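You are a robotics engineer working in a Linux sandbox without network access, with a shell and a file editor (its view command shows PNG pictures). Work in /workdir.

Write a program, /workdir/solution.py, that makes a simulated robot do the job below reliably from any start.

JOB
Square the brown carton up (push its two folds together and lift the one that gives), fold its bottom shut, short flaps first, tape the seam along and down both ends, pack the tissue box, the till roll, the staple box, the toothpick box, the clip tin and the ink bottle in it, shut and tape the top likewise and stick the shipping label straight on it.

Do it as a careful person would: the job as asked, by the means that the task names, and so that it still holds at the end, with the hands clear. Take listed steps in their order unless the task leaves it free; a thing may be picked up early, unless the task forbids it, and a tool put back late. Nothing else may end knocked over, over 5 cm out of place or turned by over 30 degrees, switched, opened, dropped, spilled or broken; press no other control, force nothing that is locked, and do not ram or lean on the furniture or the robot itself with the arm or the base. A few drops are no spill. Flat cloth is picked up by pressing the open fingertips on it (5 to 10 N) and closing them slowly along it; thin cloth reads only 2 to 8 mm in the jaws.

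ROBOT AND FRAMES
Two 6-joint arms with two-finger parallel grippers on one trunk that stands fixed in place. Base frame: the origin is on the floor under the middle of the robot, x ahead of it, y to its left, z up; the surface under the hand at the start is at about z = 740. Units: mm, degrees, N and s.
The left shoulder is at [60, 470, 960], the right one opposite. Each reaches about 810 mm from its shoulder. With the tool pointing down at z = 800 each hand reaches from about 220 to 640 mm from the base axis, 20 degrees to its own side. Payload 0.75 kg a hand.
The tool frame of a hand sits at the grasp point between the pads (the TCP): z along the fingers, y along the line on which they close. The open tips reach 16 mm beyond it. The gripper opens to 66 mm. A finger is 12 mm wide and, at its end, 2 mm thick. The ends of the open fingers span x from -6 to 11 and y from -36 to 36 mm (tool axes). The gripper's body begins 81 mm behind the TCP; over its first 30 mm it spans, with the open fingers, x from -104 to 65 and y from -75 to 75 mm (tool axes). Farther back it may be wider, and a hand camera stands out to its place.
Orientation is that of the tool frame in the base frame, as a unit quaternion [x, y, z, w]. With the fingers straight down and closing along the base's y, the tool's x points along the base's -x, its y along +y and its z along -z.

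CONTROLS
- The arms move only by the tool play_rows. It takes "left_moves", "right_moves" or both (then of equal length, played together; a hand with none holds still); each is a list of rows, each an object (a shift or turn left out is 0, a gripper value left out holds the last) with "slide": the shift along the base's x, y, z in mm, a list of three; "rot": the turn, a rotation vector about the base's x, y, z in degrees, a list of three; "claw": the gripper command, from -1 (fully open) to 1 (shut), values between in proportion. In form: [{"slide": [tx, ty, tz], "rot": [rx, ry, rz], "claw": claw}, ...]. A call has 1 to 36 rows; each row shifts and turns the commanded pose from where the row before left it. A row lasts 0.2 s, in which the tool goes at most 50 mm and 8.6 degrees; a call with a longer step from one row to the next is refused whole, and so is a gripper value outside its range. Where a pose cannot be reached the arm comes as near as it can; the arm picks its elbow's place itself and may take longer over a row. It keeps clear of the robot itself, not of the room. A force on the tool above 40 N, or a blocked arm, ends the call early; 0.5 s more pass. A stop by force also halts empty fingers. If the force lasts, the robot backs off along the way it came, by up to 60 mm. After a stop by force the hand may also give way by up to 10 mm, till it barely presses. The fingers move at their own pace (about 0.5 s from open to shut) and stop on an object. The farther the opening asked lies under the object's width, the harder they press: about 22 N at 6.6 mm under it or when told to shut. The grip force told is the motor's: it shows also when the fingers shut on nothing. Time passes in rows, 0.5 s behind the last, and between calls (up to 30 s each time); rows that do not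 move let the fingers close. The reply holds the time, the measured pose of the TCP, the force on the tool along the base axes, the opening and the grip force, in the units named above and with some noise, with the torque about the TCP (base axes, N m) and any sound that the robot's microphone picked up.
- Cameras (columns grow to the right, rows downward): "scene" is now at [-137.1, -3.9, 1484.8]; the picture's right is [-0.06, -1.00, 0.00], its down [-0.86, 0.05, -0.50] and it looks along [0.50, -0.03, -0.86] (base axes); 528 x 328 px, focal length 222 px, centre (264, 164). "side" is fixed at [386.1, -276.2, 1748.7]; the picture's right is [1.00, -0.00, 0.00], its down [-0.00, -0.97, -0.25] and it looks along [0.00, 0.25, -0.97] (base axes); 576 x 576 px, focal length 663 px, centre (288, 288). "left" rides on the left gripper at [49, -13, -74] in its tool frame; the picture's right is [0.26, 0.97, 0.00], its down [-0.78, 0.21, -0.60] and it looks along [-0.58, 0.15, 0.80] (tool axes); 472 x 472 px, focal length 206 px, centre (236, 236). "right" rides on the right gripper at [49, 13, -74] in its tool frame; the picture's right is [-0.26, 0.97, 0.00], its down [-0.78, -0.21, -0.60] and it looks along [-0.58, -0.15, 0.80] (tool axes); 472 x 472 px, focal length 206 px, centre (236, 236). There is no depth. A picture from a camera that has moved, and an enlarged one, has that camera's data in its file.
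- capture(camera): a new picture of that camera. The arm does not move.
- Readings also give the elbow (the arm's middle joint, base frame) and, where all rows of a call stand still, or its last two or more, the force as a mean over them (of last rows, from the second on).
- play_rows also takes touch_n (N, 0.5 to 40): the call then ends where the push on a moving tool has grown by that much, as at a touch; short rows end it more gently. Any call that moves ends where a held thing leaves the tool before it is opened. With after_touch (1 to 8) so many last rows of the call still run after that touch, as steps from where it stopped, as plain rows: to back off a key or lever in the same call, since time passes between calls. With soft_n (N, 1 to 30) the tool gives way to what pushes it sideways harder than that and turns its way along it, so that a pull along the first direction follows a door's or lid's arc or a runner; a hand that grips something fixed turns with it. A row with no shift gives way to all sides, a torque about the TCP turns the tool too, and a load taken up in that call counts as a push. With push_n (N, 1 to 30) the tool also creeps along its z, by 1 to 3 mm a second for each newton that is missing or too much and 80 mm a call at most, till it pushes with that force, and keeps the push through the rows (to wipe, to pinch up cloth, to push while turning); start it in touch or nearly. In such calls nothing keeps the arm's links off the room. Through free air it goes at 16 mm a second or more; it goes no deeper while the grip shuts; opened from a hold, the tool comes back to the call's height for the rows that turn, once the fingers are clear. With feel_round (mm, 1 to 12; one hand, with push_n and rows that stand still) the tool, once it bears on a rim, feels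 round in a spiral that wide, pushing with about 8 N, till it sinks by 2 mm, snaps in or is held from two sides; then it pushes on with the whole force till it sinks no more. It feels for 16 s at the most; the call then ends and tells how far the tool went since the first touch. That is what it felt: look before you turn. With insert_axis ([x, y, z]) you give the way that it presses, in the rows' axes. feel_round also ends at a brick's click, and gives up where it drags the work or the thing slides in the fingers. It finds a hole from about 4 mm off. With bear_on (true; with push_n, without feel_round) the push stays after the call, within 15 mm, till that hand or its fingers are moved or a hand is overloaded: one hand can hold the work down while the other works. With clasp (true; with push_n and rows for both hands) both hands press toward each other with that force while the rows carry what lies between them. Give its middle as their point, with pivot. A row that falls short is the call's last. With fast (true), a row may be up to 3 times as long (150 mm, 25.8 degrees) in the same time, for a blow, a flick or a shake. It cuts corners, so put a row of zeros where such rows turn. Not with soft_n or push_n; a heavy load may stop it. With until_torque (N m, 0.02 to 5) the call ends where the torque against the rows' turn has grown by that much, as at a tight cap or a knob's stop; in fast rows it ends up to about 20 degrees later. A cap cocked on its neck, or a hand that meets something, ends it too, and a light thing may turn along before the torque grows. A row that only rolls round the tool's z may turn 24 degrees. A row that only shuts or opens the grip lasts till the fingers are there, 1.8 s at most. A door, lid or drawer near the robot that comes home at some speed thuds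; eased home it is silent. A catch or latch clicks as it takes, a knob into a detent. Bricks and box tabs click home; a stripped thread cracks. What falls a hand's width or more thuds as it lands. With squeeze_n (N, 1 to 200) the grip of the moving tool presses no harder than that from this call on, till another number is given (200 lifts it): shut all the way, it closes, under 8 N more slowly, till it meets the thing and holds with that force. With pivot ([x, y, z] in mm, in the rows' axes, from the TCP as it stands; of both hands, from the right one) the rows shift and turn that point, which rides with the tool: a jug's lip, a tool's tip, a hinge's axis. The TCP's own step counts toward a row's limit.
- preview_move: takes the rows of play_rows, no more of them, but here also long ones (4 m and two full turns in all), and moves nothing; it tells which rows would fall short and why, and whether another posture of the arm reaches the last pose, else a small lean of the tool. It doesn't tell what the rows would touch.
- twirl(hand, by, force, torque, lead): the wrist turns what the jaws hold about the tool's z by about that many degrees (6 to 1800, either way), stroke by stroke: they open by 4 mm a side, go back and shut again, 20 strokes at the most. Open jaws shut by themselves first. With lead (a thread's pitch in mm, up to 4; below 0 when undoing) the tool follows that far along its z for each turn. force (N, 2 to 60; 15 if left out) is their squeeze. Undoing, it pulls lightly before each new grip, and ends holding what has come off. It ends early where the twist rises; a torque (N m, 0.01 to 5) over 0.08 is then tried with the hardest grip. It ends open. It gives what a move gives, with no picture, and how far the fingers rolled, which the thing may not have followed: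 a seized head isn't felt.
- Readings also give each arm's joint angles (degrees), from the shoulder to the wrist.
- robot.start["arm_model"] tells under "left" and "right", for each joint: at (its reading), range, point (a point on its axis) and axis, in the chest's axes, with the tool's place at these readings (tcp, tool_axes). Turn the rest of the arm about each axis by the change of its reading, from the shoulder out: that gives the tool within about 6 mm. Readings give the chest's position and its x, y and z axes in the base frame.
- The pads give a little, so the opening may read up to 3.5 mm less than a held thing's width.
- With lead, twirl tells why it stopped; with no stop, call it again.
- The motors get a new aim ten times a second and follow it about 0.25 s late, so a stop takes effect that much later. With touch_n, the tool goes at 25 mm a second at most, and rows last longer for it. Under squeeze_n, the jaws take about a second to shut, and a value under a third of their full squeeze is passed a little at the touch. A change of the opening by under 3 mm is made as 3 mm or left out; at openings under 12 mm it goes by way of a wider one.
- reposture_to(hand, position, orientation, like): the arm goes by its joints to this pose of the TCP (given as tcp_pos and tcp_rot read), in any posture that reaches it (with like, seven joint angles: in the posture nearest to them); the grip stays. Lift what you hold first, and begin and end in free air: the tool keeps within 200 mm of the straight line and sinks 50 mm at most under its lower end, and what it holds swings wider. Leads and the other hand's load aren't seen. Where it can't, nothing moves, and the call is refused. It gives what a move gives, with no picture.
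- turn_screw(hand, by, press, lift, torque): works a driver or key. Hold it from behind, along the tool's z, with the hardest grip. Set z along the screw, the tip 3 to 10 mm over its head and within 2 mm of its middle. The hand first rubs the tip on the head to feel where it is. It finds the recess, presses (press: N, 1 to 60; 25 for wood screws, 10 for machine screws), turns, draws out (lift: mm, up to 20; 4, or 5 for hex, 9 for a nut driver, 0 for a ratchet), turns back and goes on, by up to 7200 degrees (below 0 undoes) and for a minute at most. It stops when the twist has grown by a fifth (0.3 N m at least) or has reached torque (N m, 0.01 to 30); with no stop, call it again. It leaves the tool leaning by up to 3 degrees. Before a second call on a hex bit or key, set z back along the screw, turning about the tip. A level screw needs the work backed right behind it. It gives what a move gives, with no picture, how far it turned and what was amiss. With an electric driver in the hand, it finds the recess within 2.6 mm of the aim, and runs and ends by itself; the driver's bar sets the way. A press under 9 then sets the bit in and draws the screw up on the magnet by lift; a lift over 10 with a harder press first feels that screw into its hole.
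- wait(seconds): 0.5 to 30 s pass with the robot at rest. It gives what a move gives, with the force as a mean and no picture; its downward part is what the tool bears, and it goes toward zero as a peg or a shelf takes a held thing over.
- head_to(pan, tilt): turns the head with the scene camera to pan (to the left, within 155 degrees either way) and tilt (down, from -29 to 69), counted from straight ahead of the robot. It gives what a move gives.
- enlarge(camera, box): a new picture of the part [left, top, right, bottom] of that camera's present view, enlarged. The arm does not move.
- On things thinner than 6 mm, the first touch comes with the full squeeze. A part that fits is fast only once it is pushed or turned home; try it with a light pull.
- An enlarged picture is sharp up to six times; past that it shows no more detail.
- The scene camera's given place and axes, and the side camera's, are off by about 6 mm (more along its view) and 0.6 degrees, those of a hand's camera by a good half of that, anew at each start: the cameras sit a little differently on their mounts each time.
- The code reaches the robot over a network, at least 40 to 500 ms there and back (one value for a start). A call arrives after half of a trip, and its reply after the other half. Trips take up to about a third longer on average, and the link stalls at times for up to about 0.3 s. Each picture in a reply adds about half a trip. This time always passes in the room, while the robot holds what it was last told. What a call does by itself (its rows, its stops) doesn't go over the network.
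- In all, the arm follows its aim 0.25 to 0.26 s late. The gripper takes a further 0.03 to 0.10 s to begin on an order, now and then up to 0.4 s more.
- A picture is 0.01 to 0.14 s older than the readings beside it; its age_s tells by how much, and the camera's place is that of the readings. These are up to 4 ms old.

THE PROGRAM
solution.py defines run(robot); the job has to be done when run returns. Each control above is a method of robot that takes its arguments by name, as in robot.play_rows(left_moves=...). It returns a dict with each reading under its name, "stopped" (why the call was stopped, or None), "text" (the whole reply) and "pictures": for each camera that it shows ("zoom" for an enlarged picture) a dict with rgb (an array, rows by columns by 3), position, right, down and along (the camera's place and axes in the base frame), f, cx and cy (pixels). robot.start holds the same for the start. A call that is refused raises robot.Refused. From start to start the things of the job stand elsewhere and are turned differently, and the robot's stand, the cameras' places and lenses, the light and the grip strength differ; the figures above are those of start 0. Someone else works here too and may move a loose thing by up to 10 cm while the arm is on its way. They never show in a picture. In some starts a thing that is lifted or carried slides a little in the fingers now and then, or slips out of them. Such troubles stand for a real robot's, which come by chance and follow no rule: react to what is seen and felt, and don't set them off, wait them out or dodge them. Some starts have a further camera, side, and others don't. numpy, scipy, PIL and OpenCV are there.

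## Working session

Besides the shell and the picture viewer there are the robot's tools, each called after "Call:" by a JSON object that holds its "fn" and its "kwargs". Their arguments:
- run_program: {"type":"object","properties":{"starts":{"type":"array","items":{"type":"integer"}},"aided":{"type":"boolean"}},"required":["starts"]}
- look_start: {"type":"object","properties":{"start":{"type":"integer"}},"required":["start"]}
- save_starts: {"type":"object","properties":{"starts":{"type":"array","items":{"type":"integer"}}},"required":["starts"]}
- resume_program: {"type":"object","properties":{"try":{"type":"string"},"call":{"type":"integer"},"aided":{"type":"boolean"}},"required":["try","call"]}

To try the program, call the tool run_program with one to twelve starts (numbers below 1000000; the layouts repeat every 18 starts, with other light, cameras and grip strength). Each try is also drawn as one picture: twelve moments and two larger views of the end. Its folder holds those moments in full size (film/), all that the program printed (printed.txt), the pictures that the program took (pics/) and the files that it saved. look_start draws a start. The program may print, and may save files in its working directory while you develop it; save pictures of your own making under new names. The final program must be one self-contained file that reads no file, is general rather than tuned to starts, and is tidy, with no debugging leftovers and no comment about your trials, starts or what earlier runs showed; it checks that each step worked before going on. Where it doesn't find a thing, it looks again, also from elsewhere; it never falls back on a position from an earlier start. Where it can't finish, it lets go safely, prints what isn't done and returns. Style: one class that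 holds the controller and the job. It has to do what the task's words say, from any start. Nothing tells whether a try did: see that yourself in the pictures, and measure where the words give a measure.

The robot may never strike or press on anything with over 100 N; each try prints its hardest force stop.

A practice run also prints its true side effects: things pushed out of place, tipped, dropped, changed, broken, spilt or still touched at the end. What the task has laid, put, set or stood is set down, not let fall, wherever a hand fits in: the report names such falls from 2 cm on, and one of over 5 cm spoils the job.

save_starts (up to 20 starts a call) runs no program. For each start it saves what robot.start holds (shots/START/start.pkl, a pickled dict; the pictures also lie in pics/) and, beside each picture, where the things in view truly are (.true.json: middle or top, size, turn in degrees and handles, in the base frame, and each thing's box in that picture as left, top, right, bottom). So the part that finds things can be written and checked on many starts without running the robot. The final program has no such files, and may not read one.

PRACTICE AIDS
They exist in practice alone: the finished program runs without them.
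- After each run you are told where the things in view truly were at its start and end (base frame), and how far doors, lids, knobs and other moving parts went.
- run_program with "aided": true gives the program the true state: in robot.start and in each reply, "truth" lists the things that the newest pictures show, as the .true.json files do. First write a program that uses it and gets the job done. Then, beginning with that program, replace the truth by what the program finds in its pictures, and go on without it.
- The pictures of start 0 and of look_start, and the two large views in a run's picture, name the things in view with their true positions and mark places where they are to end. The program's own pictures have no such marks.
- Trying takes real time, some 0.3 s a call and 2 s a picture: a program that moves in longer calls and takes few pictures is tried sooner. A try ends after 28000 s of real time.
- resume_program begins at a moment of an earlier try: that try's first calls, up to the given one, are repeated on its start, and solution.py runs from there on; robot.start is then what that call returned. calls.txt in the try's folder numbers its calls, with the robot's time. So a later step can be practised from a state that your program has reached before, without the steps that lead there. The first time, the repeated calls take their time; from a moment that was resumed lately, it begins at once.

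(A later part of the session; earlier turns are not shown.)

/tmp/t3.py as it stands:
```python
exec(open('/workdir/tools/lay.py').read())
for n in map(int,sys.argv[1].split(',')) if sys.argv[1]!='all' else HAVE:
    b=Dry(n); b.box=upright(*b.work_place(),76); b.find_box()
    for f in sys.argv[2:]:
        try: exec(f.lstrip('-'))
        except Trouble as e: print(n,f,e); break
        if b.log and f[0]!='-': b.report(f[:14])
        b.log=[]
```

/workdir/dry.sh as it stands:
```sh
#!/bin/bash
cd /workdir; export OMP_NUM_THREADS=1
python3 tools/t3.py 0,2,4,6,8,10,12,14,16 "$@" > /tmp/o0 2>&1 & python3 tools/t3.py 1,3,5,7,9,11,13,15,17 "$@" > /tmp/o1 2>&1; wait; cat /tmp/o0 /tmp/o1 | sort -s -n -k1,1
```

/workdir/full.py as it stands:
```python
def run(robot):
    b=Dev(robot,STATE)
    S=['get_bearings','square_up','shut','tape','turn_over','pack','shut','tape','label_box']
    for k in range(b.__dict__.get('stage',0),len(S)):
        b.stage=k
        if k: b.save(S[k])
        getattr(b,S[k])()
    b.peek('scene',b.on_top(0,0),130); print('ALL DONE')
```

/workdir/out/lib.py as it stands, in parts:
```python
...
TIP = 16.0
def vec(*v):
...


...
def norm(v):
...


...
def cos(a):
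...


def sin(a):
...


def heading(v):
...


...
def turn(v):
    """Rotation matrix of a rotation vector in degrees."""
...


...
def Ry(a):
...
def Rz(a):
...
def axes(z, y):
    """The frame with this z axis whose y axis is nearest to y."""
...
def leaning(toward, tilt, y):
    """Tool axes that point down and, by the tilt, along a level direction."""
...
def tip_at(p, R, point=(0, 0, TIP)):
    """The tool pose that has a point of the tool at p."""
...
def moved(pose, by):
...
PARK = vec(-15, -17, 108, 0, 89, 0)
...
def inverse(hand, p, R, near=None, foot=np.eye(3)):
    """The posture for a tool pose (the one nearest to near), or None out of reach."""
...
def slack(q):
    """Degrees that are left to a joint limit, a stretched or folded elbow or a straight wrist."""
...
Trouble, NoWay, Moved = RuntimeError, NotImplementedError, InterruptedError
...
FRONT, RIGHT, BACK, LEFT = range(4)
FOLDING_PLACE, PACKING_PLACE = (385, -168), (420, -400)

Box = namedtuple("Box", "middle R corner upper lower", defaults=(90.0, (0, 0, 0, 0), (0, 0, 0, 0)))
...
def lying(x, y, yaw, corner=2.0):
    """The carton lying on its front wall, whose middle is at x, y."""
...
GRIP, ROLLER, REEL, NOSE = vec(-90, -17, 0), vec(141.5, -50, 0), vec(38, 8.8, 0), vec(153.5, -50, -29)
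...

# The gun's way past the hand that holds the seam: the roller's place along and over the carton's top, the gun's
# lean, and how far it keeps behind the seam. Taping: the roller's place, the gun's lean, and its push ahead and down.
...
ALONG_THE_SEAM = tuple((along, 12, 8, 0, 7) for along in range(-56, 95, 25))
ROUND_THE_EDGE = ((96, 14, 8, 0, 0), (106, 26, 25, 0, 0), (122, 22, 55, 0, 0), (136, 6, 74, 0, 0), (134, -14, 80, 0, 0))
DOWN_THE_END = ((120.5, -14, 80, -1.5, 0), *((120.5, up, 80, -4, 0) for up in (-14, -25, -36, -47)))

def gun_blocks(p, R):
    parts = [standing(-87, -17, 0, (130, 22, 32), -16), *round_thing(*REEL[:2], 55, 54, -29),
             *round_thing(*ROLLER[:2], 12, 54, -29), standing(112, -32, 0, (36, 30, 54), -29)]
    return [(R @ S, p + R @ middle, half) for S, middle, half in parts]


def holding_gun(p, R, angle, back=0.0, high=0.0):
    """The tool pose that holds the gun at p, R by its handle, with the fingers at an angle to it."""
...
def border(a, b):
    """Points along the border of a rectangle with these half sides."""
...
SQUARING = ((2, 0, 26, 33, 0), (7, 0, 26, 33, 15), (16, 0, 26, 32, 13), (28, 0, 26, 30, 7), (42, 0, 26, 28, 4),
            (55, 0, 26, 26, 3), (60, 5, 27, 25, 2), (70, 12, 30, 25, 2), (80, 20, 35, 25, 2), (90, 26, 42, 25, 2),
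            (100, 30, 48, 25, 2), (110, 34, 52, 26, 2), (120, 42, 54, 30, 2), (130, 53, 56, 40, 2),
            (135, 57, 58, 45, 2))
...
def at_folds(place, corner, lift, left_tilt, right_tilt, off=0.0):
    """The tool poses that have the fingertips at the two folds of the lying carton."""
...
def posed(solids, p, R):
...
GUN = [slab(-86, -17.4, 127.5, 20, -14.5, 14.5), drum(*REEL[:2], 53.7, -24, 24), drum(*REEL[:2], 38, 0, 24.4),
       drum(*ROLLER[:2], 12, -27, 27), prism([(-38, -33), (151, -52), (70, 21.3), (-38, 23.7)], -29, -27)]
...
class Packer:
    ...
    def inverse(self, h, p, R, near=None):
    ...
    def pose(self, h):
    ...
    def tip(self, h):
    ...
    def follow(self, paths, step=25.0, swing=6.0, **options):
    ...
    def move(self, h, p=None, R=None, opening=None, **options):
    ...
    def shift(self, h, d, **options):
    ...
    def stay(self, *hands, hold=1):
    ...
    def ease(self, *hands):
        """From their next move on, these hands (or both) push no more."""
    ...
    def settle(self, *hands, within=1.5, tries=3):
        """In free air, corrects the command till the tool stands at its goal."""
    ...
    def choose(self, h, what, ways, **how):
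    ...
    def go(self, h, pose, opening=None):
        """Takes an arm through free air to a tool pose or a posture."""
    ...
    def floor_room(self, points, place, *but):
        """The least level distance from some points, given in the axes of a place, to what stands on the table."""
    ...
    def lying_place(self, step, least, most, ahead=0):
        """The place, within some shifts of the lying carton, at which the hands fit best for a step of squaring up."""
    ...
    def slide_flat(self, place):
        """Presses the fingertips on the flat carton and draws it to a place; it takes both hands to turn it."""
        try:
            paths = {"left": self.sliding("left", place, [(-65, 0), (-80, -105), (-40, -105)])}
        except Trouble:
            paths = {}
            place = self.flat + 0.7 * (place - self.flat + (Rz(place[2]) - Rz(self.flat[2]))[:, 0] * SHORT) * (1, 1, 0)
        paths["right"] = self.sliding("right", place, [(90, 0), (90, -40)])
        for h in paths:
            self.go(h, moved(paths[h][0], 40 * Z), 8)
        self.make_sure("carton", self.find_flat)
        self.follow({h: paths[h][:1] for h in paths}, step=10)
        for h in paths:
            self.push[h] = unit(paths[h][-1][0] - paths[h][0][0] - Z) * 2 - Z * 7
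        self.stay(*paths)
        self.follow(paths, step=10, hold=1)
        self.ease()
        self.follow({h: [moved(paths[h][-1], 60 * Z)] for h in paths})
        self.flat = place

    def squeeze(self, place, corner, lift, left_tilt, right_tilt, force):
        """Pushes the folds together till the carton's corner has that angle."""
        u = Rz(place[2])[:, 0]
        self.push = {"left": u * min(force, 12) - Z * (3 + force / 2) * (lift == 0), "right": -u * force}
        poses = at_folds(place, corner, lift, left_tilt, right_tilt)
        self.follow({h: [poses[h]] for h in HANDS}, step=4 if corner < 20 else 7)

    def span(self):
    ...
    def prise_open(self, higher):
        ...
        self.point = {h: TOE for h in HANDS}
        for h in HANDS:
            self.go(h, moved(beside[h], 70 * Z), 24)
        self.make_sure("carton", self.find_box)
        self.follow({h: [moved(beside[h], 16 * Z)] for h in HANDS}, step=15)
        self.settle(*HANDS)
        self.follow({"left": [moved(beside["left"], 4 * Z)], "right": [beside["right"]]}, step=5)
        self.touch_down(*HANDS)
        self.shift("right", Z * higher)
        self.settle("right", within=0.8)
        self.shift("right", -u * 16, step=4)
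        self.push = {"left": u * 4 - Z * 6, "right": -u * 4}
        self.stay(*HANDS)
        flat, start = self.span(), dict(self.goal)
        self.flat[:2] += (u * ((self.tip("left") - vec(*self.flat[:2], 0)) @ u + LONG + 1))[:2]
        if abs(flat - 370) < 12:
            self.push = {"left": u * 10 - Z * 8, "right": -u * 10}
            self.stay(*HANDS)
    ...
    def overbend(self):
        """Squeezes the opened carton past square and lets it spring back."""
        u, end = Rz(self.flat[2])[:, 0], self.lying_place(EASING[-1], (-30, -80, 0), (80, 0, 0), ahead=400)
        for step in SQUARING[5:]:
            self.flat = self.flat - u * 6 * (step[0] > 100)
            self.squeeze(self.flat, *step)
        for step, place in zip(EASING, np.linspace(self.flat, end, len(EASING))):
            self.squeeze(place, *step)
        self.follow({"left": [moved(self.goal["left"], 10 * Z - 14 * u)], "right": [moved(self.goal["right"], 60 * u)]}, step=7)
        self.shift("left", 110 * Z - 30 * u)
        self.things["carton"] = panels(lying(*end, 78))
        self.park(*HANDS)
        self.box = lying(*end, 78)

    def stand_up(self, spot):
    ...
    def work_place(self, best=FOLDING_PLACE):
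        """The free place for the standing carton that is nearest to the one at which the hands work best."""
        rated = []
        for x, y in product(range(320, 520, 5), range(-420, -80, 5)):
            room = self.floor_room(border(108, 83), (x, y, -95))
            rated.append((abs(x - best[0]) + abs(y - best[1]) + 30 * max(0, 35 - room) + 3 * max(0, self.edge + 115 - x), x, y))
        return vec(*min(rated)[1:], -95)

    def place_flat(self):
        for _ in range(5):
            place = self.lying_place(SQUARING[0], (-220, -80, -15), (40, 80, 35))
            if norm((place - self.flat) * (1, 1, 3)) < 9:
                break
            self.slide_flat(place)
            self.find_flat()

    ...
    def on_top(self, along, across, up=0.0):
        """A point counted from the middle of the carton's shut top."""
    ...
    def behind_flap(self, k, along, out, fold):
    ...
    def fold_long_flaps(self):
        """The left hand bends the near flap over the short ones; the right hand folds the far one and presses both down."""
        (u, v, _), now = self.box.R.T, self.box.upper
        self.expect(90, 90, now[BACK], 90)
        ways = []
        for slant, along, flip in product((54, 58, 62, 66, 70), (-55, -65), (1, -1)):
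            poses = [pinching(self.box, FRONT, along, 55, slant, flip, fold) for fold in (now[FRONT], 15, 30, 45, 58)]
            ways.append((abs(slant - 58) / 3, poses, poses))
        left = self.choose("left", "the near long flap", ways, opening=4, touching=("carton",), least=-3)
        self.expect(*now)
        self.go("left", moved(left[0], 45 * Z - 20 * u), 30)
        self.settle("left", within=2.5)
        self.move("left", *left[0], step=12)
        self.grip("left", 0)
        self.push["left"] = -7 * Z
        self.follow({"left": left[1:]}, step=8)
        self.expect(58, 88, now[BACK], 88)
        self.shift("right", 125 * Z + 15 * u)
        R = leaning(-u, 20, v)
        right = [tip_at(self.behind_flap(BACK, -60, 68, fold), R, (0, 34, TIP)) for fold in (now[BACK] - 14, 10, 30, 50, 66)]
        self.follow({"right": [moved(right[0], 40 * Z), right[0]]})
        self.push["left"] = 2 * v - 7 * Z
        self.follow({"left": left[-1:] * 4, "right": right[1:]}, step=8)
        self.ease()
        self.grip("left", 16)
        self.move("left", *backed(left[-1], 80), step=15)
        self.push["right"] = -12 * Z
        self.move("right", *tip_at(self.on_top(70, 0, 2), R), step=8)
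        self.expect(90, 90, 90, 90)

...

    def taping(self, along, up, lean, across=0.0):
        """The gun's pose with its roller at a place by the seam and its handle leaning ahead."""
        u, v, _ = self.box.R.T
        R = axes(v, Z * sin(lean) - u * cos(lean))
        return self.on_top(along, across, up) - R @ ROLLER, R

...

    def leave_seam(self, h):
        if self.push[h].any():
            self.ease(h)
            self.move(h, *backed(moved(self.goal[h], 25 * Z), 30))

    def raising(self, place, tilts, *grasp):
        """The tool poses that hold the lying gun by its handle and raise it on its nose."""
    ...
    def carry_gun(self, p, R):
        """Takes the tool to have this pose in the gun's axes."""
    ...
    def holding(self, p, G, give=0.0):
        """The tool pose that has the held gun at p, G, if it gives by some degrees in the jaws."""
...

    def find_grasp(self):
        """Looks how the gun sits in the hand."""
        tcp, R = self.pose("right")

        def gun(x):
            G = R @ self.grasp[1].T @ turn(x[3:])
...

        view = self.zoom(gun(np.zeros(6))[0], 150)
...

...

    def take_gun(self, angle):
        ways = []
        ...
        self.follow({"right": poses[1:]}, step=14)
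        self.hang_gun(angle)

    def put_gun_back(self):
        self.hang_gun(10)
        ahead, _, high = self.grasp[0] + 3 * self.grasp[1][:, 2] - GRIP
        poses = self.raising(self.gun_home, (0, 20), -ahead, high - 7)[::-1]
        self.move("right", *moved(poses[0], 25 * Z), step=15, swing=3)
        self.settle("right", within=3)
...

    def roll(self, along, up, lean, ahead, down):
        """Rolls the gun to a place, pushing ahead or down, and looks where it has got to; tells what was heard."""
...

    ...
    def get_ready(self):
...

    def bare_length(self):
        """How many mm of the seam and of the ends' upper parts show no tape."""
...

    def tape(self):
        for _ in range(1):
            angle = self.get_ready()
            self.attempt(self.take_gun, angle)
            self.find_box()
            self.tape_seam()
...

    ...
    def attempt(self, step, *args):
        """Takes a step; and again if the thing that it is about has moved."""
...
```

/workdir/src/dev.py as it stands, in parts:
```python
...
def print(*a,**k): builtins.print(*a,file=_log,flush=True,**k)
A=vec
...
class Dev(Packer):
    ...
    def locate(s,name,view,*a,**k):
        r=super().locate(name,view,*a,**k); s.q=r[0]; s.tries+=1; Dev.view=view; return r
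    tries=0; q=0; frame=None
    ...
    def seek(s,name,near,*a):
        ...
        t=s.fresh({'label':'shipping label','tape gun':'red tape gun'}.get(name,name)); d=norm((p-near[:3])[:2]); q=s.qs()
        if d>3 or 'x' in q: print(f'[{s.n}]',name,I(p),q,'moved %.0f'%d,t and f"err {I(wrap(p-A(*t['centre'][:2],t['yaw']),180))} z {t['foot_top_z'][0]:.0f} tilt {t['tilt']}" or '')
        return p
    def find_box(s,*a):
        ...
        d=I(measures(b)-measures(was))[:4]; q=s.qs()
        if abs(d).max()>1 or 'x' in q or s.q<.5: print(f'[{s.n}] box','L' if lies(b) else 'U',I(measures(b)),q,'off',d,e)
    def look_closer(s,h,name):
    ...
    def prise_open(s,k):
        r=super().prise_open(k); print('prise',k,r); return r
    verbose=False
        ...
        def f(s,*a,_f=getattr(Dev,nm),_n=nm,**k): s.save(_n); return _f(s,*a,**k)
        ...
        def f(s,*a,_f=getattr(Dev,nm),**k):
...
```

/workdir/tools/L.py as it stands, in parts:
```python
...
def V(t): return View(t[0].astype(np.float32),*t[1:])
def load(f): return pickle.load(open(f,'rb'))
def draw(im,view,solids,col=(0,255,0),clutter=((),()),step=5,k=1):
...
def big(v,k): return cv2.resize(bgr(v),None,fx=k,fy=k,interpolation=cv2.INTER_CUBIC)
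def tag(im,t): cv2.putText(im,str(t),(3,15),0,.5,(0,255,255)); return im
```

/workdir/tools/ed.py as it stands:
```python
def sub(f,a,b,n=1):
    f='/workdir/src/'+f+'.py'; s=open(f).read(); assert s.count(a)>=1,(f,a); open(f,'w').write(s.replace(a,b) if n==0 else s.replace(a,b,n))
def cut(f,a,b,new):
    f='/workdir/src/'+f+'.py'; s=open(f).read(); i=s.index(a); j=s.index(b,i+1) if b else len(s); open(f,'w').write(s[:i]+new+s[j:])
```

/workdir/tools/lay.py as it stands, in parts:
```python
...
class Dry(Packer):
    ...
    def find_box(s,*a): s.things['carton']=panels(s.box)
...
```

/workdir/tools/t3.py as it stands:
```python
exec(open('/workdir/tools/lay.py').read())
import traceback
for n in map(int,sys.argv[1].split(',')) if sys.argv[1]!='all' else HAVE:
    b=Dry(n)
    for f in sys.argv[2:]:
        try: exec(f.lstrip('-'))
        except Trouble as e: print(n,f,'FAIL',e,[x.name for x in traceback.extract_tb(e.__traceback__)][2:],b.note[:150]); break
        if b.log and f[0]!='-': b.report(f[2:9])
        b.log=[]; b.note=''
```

```bash
cd /workdir
cat >> tools/L.py <<'EOF'
import zlib
class Off(Packer):
    def __init__(s,f):
        d=load(f); s.d=d; s.__dict__.update(pickle.loads(zlib.decompress(d['state']))); s.view=V(d['view']); s.args=d['args']
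        if 'box' in s.__dict__: s.box=Box(*s.box)
        s.fits=[]
    def zoom(s,*a): return s.view
    def see(s,*a): return s.view
    def views(s,*a): yield s.view
    def locate(s,name,view,shape,*a,**k):
        r=super().locate(name,view,shape,*a,**k); s.fits.append((r[0],r[1],shape)); return r
    def pic(s,k=1):
        q,x,shape=max(s.fits,key=lambda f:f[0]); return tag(draw(big(s.view,k),s.view,shape(x),k=k),f'{q:.2f}')
def grid(ims,cols=3):
    h,w=max(i.shape[0] for i in ims),max(i.shape[1] for i in ims); o=np.zeros((h*-(-len(ims)//cols),w*cols,3),np.uint8)
    for k,i in enumerate(ims): o[k//cols*h:k//cols*h+i.shape[0],k%cols*w:k%cols*w+i.shape[1]]=i
    cv2.imwrite('/workdir/out/m.png',o)
EOF
cat > /tmp/a.py <<'EOF'
exec(open('/workdir/tools/L.py').read())
ims=[]
for n in (12,14,15,17):
    s=Off(sorted(glob.glob(f'/workdir/runs/102_start{n}/v_*held.pkl'))[-1]); tcp,R=s.pose('right')
    def gun(x):
        G = R @ s.grasp[1].T @ turn(x[3:])
        return tcp + R @ s.grasp[1].T @ (GRIP - s.grasp[0]) + G@x[:3] - G @ GRIP, G
    for slip in (0,20,40):
        print(n,slip,[f"{s.locate('tape gun',s.view,lambda x:posed(GUN,*gun(x)),[(slip,0,0,0,sw,0)],(6,3,3,2,4,2))[0]:.2f}" for sw in range(-40,41,10)])
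    q,x,_=max(s.fits,key=lambda f:f[0]); print(q,x,s.grasp[0]-GRIP,-heading(s.grasp[1][::2,2])); ims.append(s.pic())
grid(ims,2)
EOF
python3 /tmp/a.py
```

```text
12 0 ['0.14', '0.20', '0.20', '0.22', '0.20', '0.13', '0.12', '0.20', '0.15']
12 20 ['0.10', '0.14', '0.20', '0.22', '0.14', '0.15', '0.14', '0.11', '0.10']
12 40 ['0.10', '0.09', '0.10', '0.17', '0.16', '0.08', '0.09', '0.07', '0.08']
0.2248398759201979 [ -6.9  -3.4  -3.4   3.2 -10.8  -1.8] [-17.6  -3.2   2.5] 9.999999999999995
14 0 ['0.09', '0.08', '0.13', '0.25', '0.66', '0.46', '0.11', '0.12', '0.11']
14 20 ['0.07', '0.09', '0.20', '0.67', '0.66', '0.67', '0.12', '0.10', '0.10']
14 40 ['0.10', '0.10', '0.22', '0.22', '0.67', '0.12', '0.11', '0.09', '0.09']
0.6703707803524819 [17.8  4.1 14.7  0.   2.9 -0.4] [-1.7  0.   4.5] -54.99999999999999
15 0 ['0.12', '0.12', '0.19', '0.19', '0.27', '0.21', '0.10', '0.13', '0.13']
15 20 ['0.11', '0.12', '0.15', '0.19', '0.27', '0.18', '0.12', '0.10', '0.10']
15 40 ['0.10', '0.12', '0.14', '0.16', '0.17', '0.13', '0.12', '0.09', '0.06']
0.2705633909428822 [14.5 -5.  -3.7  5.  -4.1 -2.6] [-26.5  -1.   -3.9] 10.0
17 0 ['0.11', '0.17', '0.20', '0.62', '0.27', '0.11', '0.11', '0.10', '0.11']
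17 20 ['0.12', '0.15', '0.19', '0.35', '0.28', '0.11', '0.10', '0.10', '0.08']
17 40 ['0.13', '0.17', '0.12', '0.18', '0.18', '0.12', '0.08', '0.10', '0.07']
0.6174378407148667 [  4.1  -3.3  -5.6  15.3 -12.   -3.1] [-28.8  -0.5  -3.7] 10.0
```

View /workdir/out/m.png

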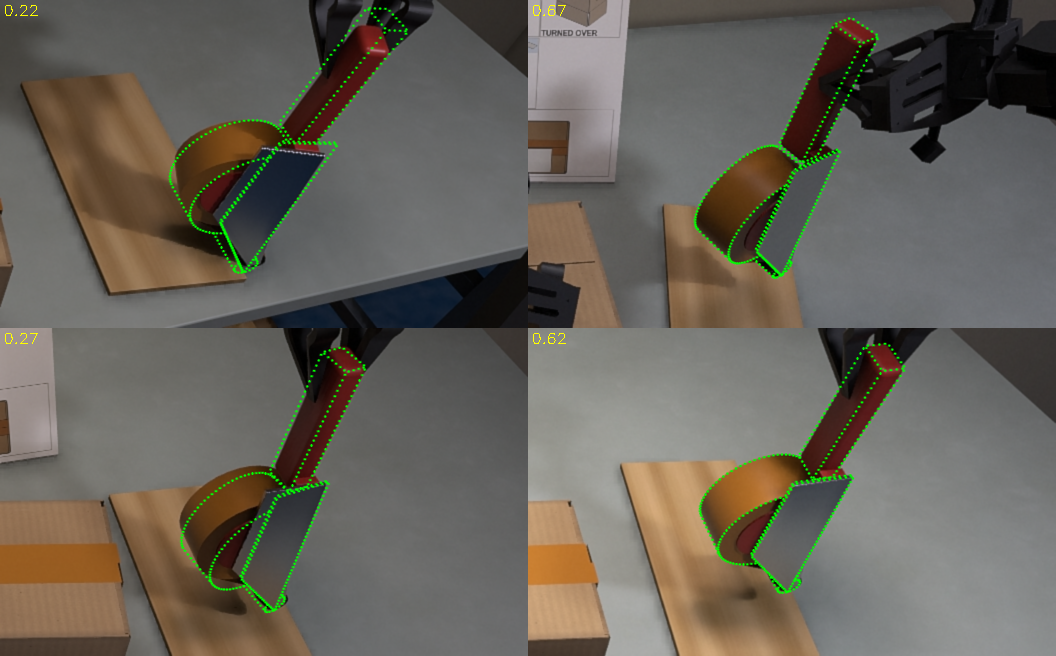

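```bash
cd /workdir && cat > /tmp/a.py <<'EOF'
exec(open('/workdir/tools/lay.py').read())
b=Dry(10)
for x,y,z in((385,-170,870.5),(360,-150,870.5),(425,-170,870.5),(385,-170,792)):
  for yaw in(-85,-75,-65):
    b.box=Box(A(x,y,z),Rz(yaw),90,(90,)*4); b.find_box(); print(x,y,yaw,int(z),end='')
    for a in range(-50,1,10):
        sl=lambda steps:min(slack(b.inverse('right',*holding_gun(*b.taping(*s),a,15))) for s in steps)
        print(' ',a,','.join(str(max(-9,int(sl(s)))) for s in([(-138,30,12,25),(-138,-46,3)],[(-126,66,8)],[s[:3] for s in ALONG_THE_SEAM],[s[:3] for s in ROUND_THE_EDGE+DOWN_THE_END]+[(120,-47,l) for l in(65,52,45,38,31)])),end='')
    print()
for n in range(18):
    b=Dry(n); o=f'{n} e{b.edge:.0f} gun{b.gun[:2].astype(int)}'
    for yaw in(-85,-75):
        rated=[]
        for x,y in product(range(320,520,10),range(-300,-80,10)):
            room=b.floor_room(border(108,83),(x,y,yaw)); rated.append((abs(x-375)+abs(y+200)+30*max(0,30-room)+3*max(0,b.edge+115-x),x,y,int(room)))
        o+=f' {min(rated)[1:]}'
    print(o)
EOF
python3 /tmp/a.py
```

```text
385 -170 -85 870  -50 29,12,49,29  -40 14,-9,43,36  -30 -9,-9,31,30  -20 -9,-9,17,23  -10 -9,-9,-9,16  0 -9,-9,-9,9
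385 -170 -75 870  -50 39,27,42,37  -40 25,8,48,33  -30 5,-9,36,26  -20 -9,-9,22,18  -10 -9,-9,-3,10  0 -9,-9,-9,1
385 -170 -65 870  -50 46,38,40,35  -40 34,23,52,29  -30 17,-9,40,20  -20 -9,-9,26,11  -10 -9,-9,4,1  0 -9,-9,-9,-9
360 -150 -85 870  -50 26,5,50,26  -40 11,-9,41,34  -30 -9,-9,30,30  -20 -9,-9,16,24  -10 -9,-9,-9,18  0 -9,-9,-9,11
360 -150 -75 870  -50 36,23,45,34  -40 23,1,47,34  -30 0,-9,35,27  -20 -9,-9,21,20  -10 -9,-9,-2,12  0 -9,-9,-9,4
360 -150 -65 870  -50 44,35,41,38  -40 32,19,51,31  -30 15,-9,40,22  -20 -9,-9,26,14  -10 -9,-9,5,5  0 -9,-9,-9,-4
425 -170 -85 870  -50 20,-2,46,27  -40 -5,-9,36,38  -30 -9,-9,21,32  -20 -9,-9,-4,24  -10 -9,-9,-9,17  0 -9,-9,-9,1
425 -170 -75 870  -50 32,20,41,36  -40 15,-9,41,35  -30 -9,-9,28,27  -20 -9,-9,7,18  -10 -9,-9,-9,9  0 -9,-9,-9,-9
425 -170 -65 870  -50 40,32,40,30  -40 26,13,46,24  -30 0,-9,32,18  -20 -9,-9,13,7  -10 -9,-9,-9,-9  0 -9,-9,-9,-9
385 -170 -85 792  -50 47,41,36,18  -40 41,30,44,31  -30 31,17,53,34  -20 17,-9,44,28  -10 -9,-9,33,22  0 -9,-9,21,15
385 -170 -75 792  -50 44,50,28,28  -40 48,40,40,29  -30 38,28,53,26  -20 24,10,47,22  -10 3,-9,34,14  0 -9,-9,21,6
385 -170 -65 792  -50 37,47,25,24  -40 45,48,40,21  -30 44,37,54,16  -20 31,22,48,10  -10 13,-9,35,3  0 -9,-9,20,-9
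0 e234 gun[ 381 -464] (370, -200, 84) (370, -200, 71)
1 e264 gun[ 501 -477] (380, -200, 97) (380, -200, 81)
2 e230 gun[ 424 -548] (370, -200, 86) (370, -200, 71)
3 e256 gun[ 498 -374] (380, -150, 35) (380, -140, 33)
4 e324 gun[ 584 -450] (440, -200, 78) (440, -200, 69)
5 e240 gun[ 421 -595] (370, -200, 87) (370, -200, 71)
6 e254 gun[ 436 -486] (370, -200, 87) (370, -200, 71)
7 e284 gun[ 466 -515] (400, -200, 102) (400, -200, 94)
8 e270 gun[ 419 -492] (390, -200, 92) (390, -200, 83)
9 e240 gun[ 421 -472] (370, -200, 81) (370, -200, 71)
10 e236 gun[ 439 -475] (370, -200, 58) (370, -200, 51)
11 e276 gun[ 456 -548] (390, -200, 78) (390, -200, 70)
12 e272 gun[ 498 -504] (390, -200, 79) (390, -200, 69)
13 e288 gun[ 469 -593] (400, -200, 49) (400, -200, 48)
14 e228 gun[ 419 -469] (370, -200, 36) (370, -200, 32)
15 e244 gun[ 449 -437] (370, -200, 46) (370, -200, 36)
16 e304 gun[ 528 -565] (420, -200, 51) (420, -200, 46)
17 e252 gun[ 500 -488] (370, -200, 86) (370, -200, 71)
```

```bash
cd /workdir && python3 - <<'EOF'
exec(open('tools/ed.py').read())
cut('2_shapes',"# The gun's way past","def gun_blocks",'''# The gun's way: the roller's place along, across and over the carton's top, the gun's lean, and its push ahead and down.
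PASSING = ((140, 15, 80, 20, 0, 0), (0, 15, 80, 20, 0, 0), (-140, 10, 76, 20, 0, 0), (-142, 0, -10, 8, 0, 0), (-138, 0, -46, 3, 0, 0))
UP_THE_END = ((-128, 0, -44, 3, 0, 0), *((-120.5, 0, up, 3, 3, 0) for up in (-44, -44, -24, -4)))
OVER_THE_EDGE = ((-126, 0, -2, 3, 0, 0), (-128, 8, 68, 14, 0, 0), (-90, 8, 68, 14, 0, 0), (-90, 4, 40, 10, 0, 0), (-90, 0, 17, 8, 0, 0))
ALONG_THE_SEAM = ((-90, 0, 12, 8, 0, 5), *((along, 0, 12, 8, 0, 7) for along in (-90, -80, *range(-56, 95, 25))))
ROUND_THE_EDGE = ((94, 0, 16, 8, 0, 0), (106, 0, 26, 25, 0, 0), (122, 0, 22, 55, 0, 0), (134, 0, 6, 74, 0, 0), (132, 0, -12, 80, 0, 0))
DOWN_THE_END = ((120.5, 0, -12, 80, -1.5, 0), *((120.5, 0, up, 80, -4, 0) for up in (-12, -24, -35, -45)))
CUTTING = tuple((120.5, 0, -45, lean, -3, 0) for lean in (65, 52, 45, 38, 31, 25))
TAPING = UP_THE_END + OVER_THE_EDGE + ALONG_THE_SEAM + ROUND_THE_EDGE + DOWN_THE_END


''')
sub('2_shapes','(385, -168), (420, -400)','(380, -200, -75), (420, -400, -95)')
sub('5_square','border(108, 83), (x, y, -95))','border(108, 83), (x, y, best[2]))')
sub('5_square','vec(*min(rated)[1:], -95)','vec(*min(rated)[1:], best[2])')
cut('7_tape','    def taping(','    def leave_seam','''    def taping(self, along, across, up, lean):
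        """The gun's pose with its roller at a place by the seam and its handle leaning ahead."""
        u, v, _ = self.box.R.T
        R = axes(v, Z * sin(lean) - u * cos(lean))
        return self.on_top(along, across, up) - R @ ROLLER, R

    def hold_flap(self):
        """The left hand holds the near flap down, out of the gun's way; tells at what angle to hold the gun."""
        guns = [self.taping(*step[:4]) for step in PASSING + TAPING + CUTTING[:4]]
        ways = [(-angle / 4, [holding_gun(*gun, angle, 15) for gun in guns], angle) for angle in range(-55, -19, 5)]
        angle = self.choose("right", "tape the seam", ways, touching=("carton",), others=[PARK], opening=22)
        beside = [self.posture["right"]] + [self.inverse("right", *holding_gun(*gun, angle, 15)) for gun in guns[::2]]
        self.things["taping"], ways = [block for gun in guns for block in gun_blocks(*gun)], []
        for off, tilt, roll in product(range(20, 71, 10), range(40, 66, 5), range(0, 360, 30)):
            pose = tip_at(self.on_top(-30, -54, 3), self.box.R @ Rz(off) @ leaning(X, tilt, Y) @ Rz(roll))
            ways.append((off / 10 + tilt / 5, [pose] * len(beside), pose))
        pose = self.choose("left", "hold the carton", ways, want=15, opening=6, touching=("carton",), others=beside)
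        del self.things["taping"]
        self.go("left", moved(pose, 30 * Z), 6)
        self.settle("left", within=2)
        self.move("left", *pose, step=8)
        self.push["left"] = -13 * Z
        self.stay("left")
        self.leave_seam("right")
        return angle

''')
cut('7_tape','    def find_grasp(','    def take_gun','''    def pinch(self):
        """Where the jaws hold the gun, in its axes, and the fingers' angle to its handle."""
        return self.grasp[0] + 3 * self.grasp[1][:, 2], -heading(self.grasp[1][::2, 2])

    def find_grasp(self):
        """Looks how the gun sits in the hand."""
        (tcp, R), (p, S) = self.pose("right"), self.grasp

        def gun(x):
            G = R @ S.T @ turn(x[3:])
            return tcp + R @ S.T @ (GRIP - p) + G @ (x[:3] - GRIP), G

        view = self.zoom(gun(np.zeros(6))[0], 150)
        for guesses in (np.outer((-4, 0, 4), np.eye(6)[5]), product((-20, 0, 20), [0], [0], (-14, 0, 14), range(-30, 31, 10), [0])):
            quality, x = self.locate("tape gun", view, lambda x: posed(GUN, *gun(x)), guesses, (4, 3, 3, 3, 3, 2))
            if quality > 0.45:
                p, G = gun(x)
                return self.carry_gun((tcp - p) @ G, G.T @ R)
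        raise Trouble("the tape gun is not in the hand")

    def hang_gun(self, tilts, angle=0):
        """Tilts the hand step by step till the gun's weight has swung it to an angle to the fingers."""
        ways = []
        for x, spin in product((400, 460, 520), (0, 20, 35, 50)):
            poses = [(vec(x, np.clip(self.gun[1], -560, -480), 1080), Rz(spin) @ leaning(X, tilt, Y)) for tilt in tilts]
            ways.append((spin / 10 + norm(poses[0][0] - self.goal["right"][0]) / 20, poses, poses))
        for tilt, pose in zip(tilts, self.choose("right", "hang the gun", ways, touching=("table", "gun board", "sheet"))):
            self.move("right", *pose, step=15, swing=3)
            at, now = self.pinch()
            self.carry_gun(*tip_at(at, Ry(np.clip(now + tilt, -30, 30) - now - tilt) @ self.grasp[1], (0, 0, 3)))
            self.find_grasp()
            if self.pinch()[1] < angle + 2:
                break

''')
sub('7_tape','self.hang_gun(angle)','self.hang_gun(range(18 - angle, 49 - angle, 5), angle)')
cut('7_tape','    def put_gun_back(','        self.move("right", *moved(poses[0], 25','''    def put_gun_back(self):
        self.hang_gun([-15])
        (ahead, _, high), angle = self.pinch()[0] - GRIP, self.pinch()[1]
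        poses = self.raising(self.gun_home, (10, 30 - angle), -ahead, high - 7)[::-1]
''')
cut('7_tape','    def roll(','    def bare_length','''    def roll(self, along, across, up, lean, ahead, down):
        """Rolls the gun to a place, pushing ahead or down, and looks where it has got to; tells what was heard."""
        push, (p, G) = vec(ahead, 0, -down), self.taping(along, across, up, lean)
        self.push["right"], give = self.box.R @ push, -ahead * cos(lean - 8) * 1.6
        more = 90 - heading(self.grasp[1][:, 1]) if self.give and not give else give - self.give
        pose = self.holding(p + self.box.R @ (self.felt * (push != 0) + self.steer), G, more)
        if self.move("right", *pose, step=5 if push.any() else 8, swing=1.2 if push.any() else 2):
            raise Trouble("the tape gun was stopped")
        heard = str(self.last.get("heard"))
        behind = (pose[0] + pose[1] @ self.point["right"] - self.tip("right")) @ self.box.R - self.steer
        self.steer, self.give = np.clip(self.steer + 0.6 * behind, -15, 15) * (push == 0), give
        self.find_grasp()
        self.felt = np.clip((self.tip("right") - self.on_top(along, across, up)) @ self.box.R, -8, 8) * (push != 0)
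        return heard

    def tape_seam(self):
        """Rolls the tape up the left end, along the seam and down the right end, and cuts it."""
        self.go("right", self.holding(*self.taping(*PASSING[0][:4])))
        for steps in (PASSING[1:3], PASSING[3:]):
            self.settle("right", within=2)
            self.find_grasp()
            self.follow({"right": [self.holding(*self.taping(*step[:4])) for step in steps]}, step=18)
        self.settle("right", within=1)
        self.find_grasp()
        self.felt, self.steer, self.give = np.zeros(3), np.zeros(3), 0
        for step in TAPING:
            self.roll(*step)
        for step in CUTTING:
            if self.roll(*step).endswith("snap"):
                break
        self.ease("right")
        self.follow({"right": [moved(self.goal["right"], self.box.R @ by) for by in ((35, 0, 10), (80, 0, 60))]})

''')
sub('7_tape','angle = self.get_ready()\n            self.attempt(self.take_gun, angle)\n            self.find_box()','angle = self.hold_flap()\n            self.attempt(self.take_gun, angle)\n            self.find_box(self.box._replace(upper=(90, 90, 52, 90)))')
# far flap
sub('6_fold','''right = [tip_at(self.behind_flap(BACK, -60, 68, fold), R, (0, 34, TIP)) for fold in (now[BACK] - 14, 10, 30, 50, 66)]''',
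'''right = [tip_at(self.behind_flap(BACK, along, 68, fold), R, (0, 34, TIP))
                 for along, fold in ((15, now[BACK] - 14), (15, 10), (15, 30), (-10, 50), (-40, 66))]''')
sub('6_fold','self.on_top(70, 0, 2)','self.on_top(55, 0, 2)')
# squaring
sub('5_square','''        self.box = lying(*end, 78)
''','''        self.flat, self.box = end, lying(*end, 78)
''')
sub('5_square','''        poses = at_folds(place, corner, lift, left_tilt, right_tilt)
''','''        poses = at_folds(place, corner, lift, left_tilt, right_tilt)
        poses["left"] = moved(poses["left"], self.ground * Z)
''')
sub('5_square','''        self.shift("right", Z * higher)
''','''        self.ground = (self.goal["left"][0] - beside["left"][0])[2]
        self.shift("right", Z * higher)
''')
sub('5_square','''        self.follow(paths, step=10, hold=1)
        self.ease()
''','''        self.follow(paths, step=10, hold=1)
        self.follow({h: [moved(poses[-1], (poses[-1][0] - self.pose(h)[0]) * (1, 1, 0))] for h, poses in paths.items()}, step=6, hold=1)
        self.ease()
''')
sub('5_square','''        for _ in range(5):
            place = self.lying_place(SQUARING[0], (-220, -80, -15), (40, 80, 35))
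            if norm((place - self.flat) * (1, 1, 3)) < 9:
''','''        for near_enough in (9, 9, 12, 16, 20):
            place = self.lying_place(SQUARING[0], (-220, -80, -15), (40, 80, 35))
            if norm((place - self.flat) * (1, 1, 3)) < near_enough:
''')
sub('dev',"print('prise',k,r)","print('prise',k,r,'ground %.1f'%s.ground)")
sub('dev',"if d>3 or 'x' in q:","if (d>3 and s.n>60) or 'x' in q or s.q<.42:")
sub('dev',"if abs(d).max()>1 or 'x' in q or s.q<.5:","if abs(d).max()>3 or s.qq<.5 or 'x' in q:")
sub('dev',"s.q=r[0]; s.tries+=1;","s.q=s.qq=max(r[0],s.q if s.tries else 0); s.tries+=1;")
EOF
sed -i 's/(\\S+ \\S+ \\S+) \\S+ \\S+ at/(\\S+ \\S+ \\S+ \\S+) \\S+ \\S+ at/' tools/rolls.py
time ./dry.sh -'b.bottom()' 'b.shut()' 'b.tape()' -'b.top()' -'b.shut()' 'b.tape()' -'b.label_box()' | cut -c1-150
```

```text
0 shut() | l sl 21 cl 130 sheet | r sl 33 cl 100 sheet arms 12 
0 tape() | l sl 14 cl 99 sheet | r sl 15 cl -32 gun boa arms 19 
0 tape() | l sl 13 cl 32 trunk | r sl 15 cl -32 gun boa arms 16 
1 shut() | l sl 21 cl 131 trunk | r sl 33 cl 152 sheet arms 12 
1 tape() | l sl 14 cl 103 trunk | r sl 17 cl -32 gun boa arms 19 
1 tape() | l sl 13 cl 32 trunk | r sl 17 cl -32 gun boa arms 16 
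2 shut() | l sl 21 cl 131 trunk | r sl 33 cl 121 sheet arms 12 
2 tape() | l sl 14 cl 103 trunk | r sl 17 cl -32 gun boa arms 19 
2 tape() | l sl 13 cl 32 trunk | r sl 17 cl -32 gun boa arms 16 
3 shut() | l sl 10 cl 126 trunk | r sl 20 cl 144 trunk arms 14 
3 tape() | l sl 30 cl 124 trunk | r sl 17 cl -32 gun boa arms 15 
3 tape() | l sl 25 cl 48 trunk | r sl 17 cl -32 gun boa arms 17 
4 shut() | l sl 18 cl 123 trunk | r sl 20 cl 144 trunk arms 13 
4 tape() | l sl 16 cl 120 trunk | r sl 17 cl -32 gun boa arms 18 
4 tape() | l sl 14 cl 77 trunk | r sl 17 cl -32 gun boa arms 12 
5 shut() | l sl 21 cl 117 label | r sl 33 cl 154 trunk arms 12 
5 tape() | l sl 14 cl 103 trunk | r sl 17 cl -32 gun boa arms 19 
5 tape() | l sl 13 cl 32 trunk | r sl 17 cl -32 gun boa arms 16 
6 shut() | l sl 21 cl 131 trunk | r sl 33 cl 154 trunk arms 12 
6 tape() | l sl 14 cl 103 trunk | r sl 17 cl -32 gun boa arms 19 
6 tape() | l sl 13 cl 32 trunk | r sl 17 cl -32 gun boa arms 16 
7 shut() | l sl 22 cl 128 trunk | r sl 31 cl 152 trunk arms 12 
7 tape() | l sl 18 cl 108 trunk | r sl 17 cl -32 gun boa arms 16 
7 tape() | l sl 17 cl 51 trunk | r sl 17 cl -32 gun boa arms 12 
8 shut() | l sl 21 cl 131 trunk | r sl 32 cl 153 trunk arms 12 
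8 tape() | l sl 13 cl 104 trunk | r sl 16 cl -32 gun boa arms 19 
8 tape() | l sl 13 cl 36 trunk | r sl 16 cl -32 gun boa arms 16 
9 shut() | l sl 21 cl 131 trunk | r sl 33 cl 154 trunk arms 12 
9 tape() | l sl 14 cl 103 trunk | r sl 16 cl -32 gun boa arms 19 
9 tape() | l sl 13 cl 32 trunk | r sl 16 cl -32 gun boa arms 16 
10 shut() | l sl 21 cl 131 trunk | r sl 33 cl 140 sheet arms 12 
10 tape() | l sl 14 cl 103 trunk | r sl 17 cl -32 gun boa arms 19 
10 tape() | l sl 13 cl 32 trunk | r sl 17 cl -32 gun boa arms 16 
11 shut() | l sl 21 cl 113 label | r sl 32 cl 153 trunk arms 12 
11 tape() | l sl 12 cl 106 trunk | r sl 17 cl -32 gun boa arms 19 
11 tape() | l sl 13 cl 40 trunk | r sl 17 cl -32 gun boa arms 16 
12 shut() | l sl 21 cl 130 trunk | r sl 32 cl 153 trunk arms 12 
12 tape() | l sl 12 cl 106 trunk | r sl 17 cl -32 gun boa arms 19 
12 tape() | l sl 13 cl 40 trunk | r sl 17 cl -32 gun boa arms 16 
13 shut() | l sl 21 cl 102 label | r sl 30 cl 151 trunk arms 12 
13 tape() | l sl 18 cl 110 trunk | r sl 17 cl -32 gun boa arms 16 
13 tape() | l sl 16 cl 56 trunk | r sl 17 cl -32 gun boa arms 12 
14 shut() | l sl 21 cl 131 trunk | r sl 33 cl 148 sheet arms 12 
14 tape() | l sl 14 cl 103 trunk | r sl 17 cl -32 gun boa arms 19 
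14 tape() | l sl 13 cl 32 trunk | r sl 17 cl -32 gun boa arms 16 
15 shut() | l sl 21 cl 131 trunk | r sl 33 cl 154 trunk arms 12 
15 tape() | l sl 14 cl 103 trunk | r sl 17 cl -32 gun boa arms 19 
15 tape() | l sl 13 cl 32 trunk | r sl 17 cl -32 gun boa arms 16 
16 shut() | l sl 19 cl 95 label | r sl 28 cl 150 trunk arms 12 
16 tape() | l sl 16 cl 112 label | r sl 17 cl -32 gun boa arms 16 
16 tape() | l sl 15 cl 15 label | r sl 17 cl -32 gun boa arms 12 
17 shut() | l sl 21 cl 131 trunk | r sl 33 cl 154 trunk arms 12 
17 tape() | l sl 14 cl 103 trunk | r sl 17 cl -32 gun boa arms 19 
17 tape() | l sl 13 cl 32 trunk | r sl 17 cl -32 gun boa arms 16 
real	1m56.297s
user	3m35.464s
sys	0m14.363s
```

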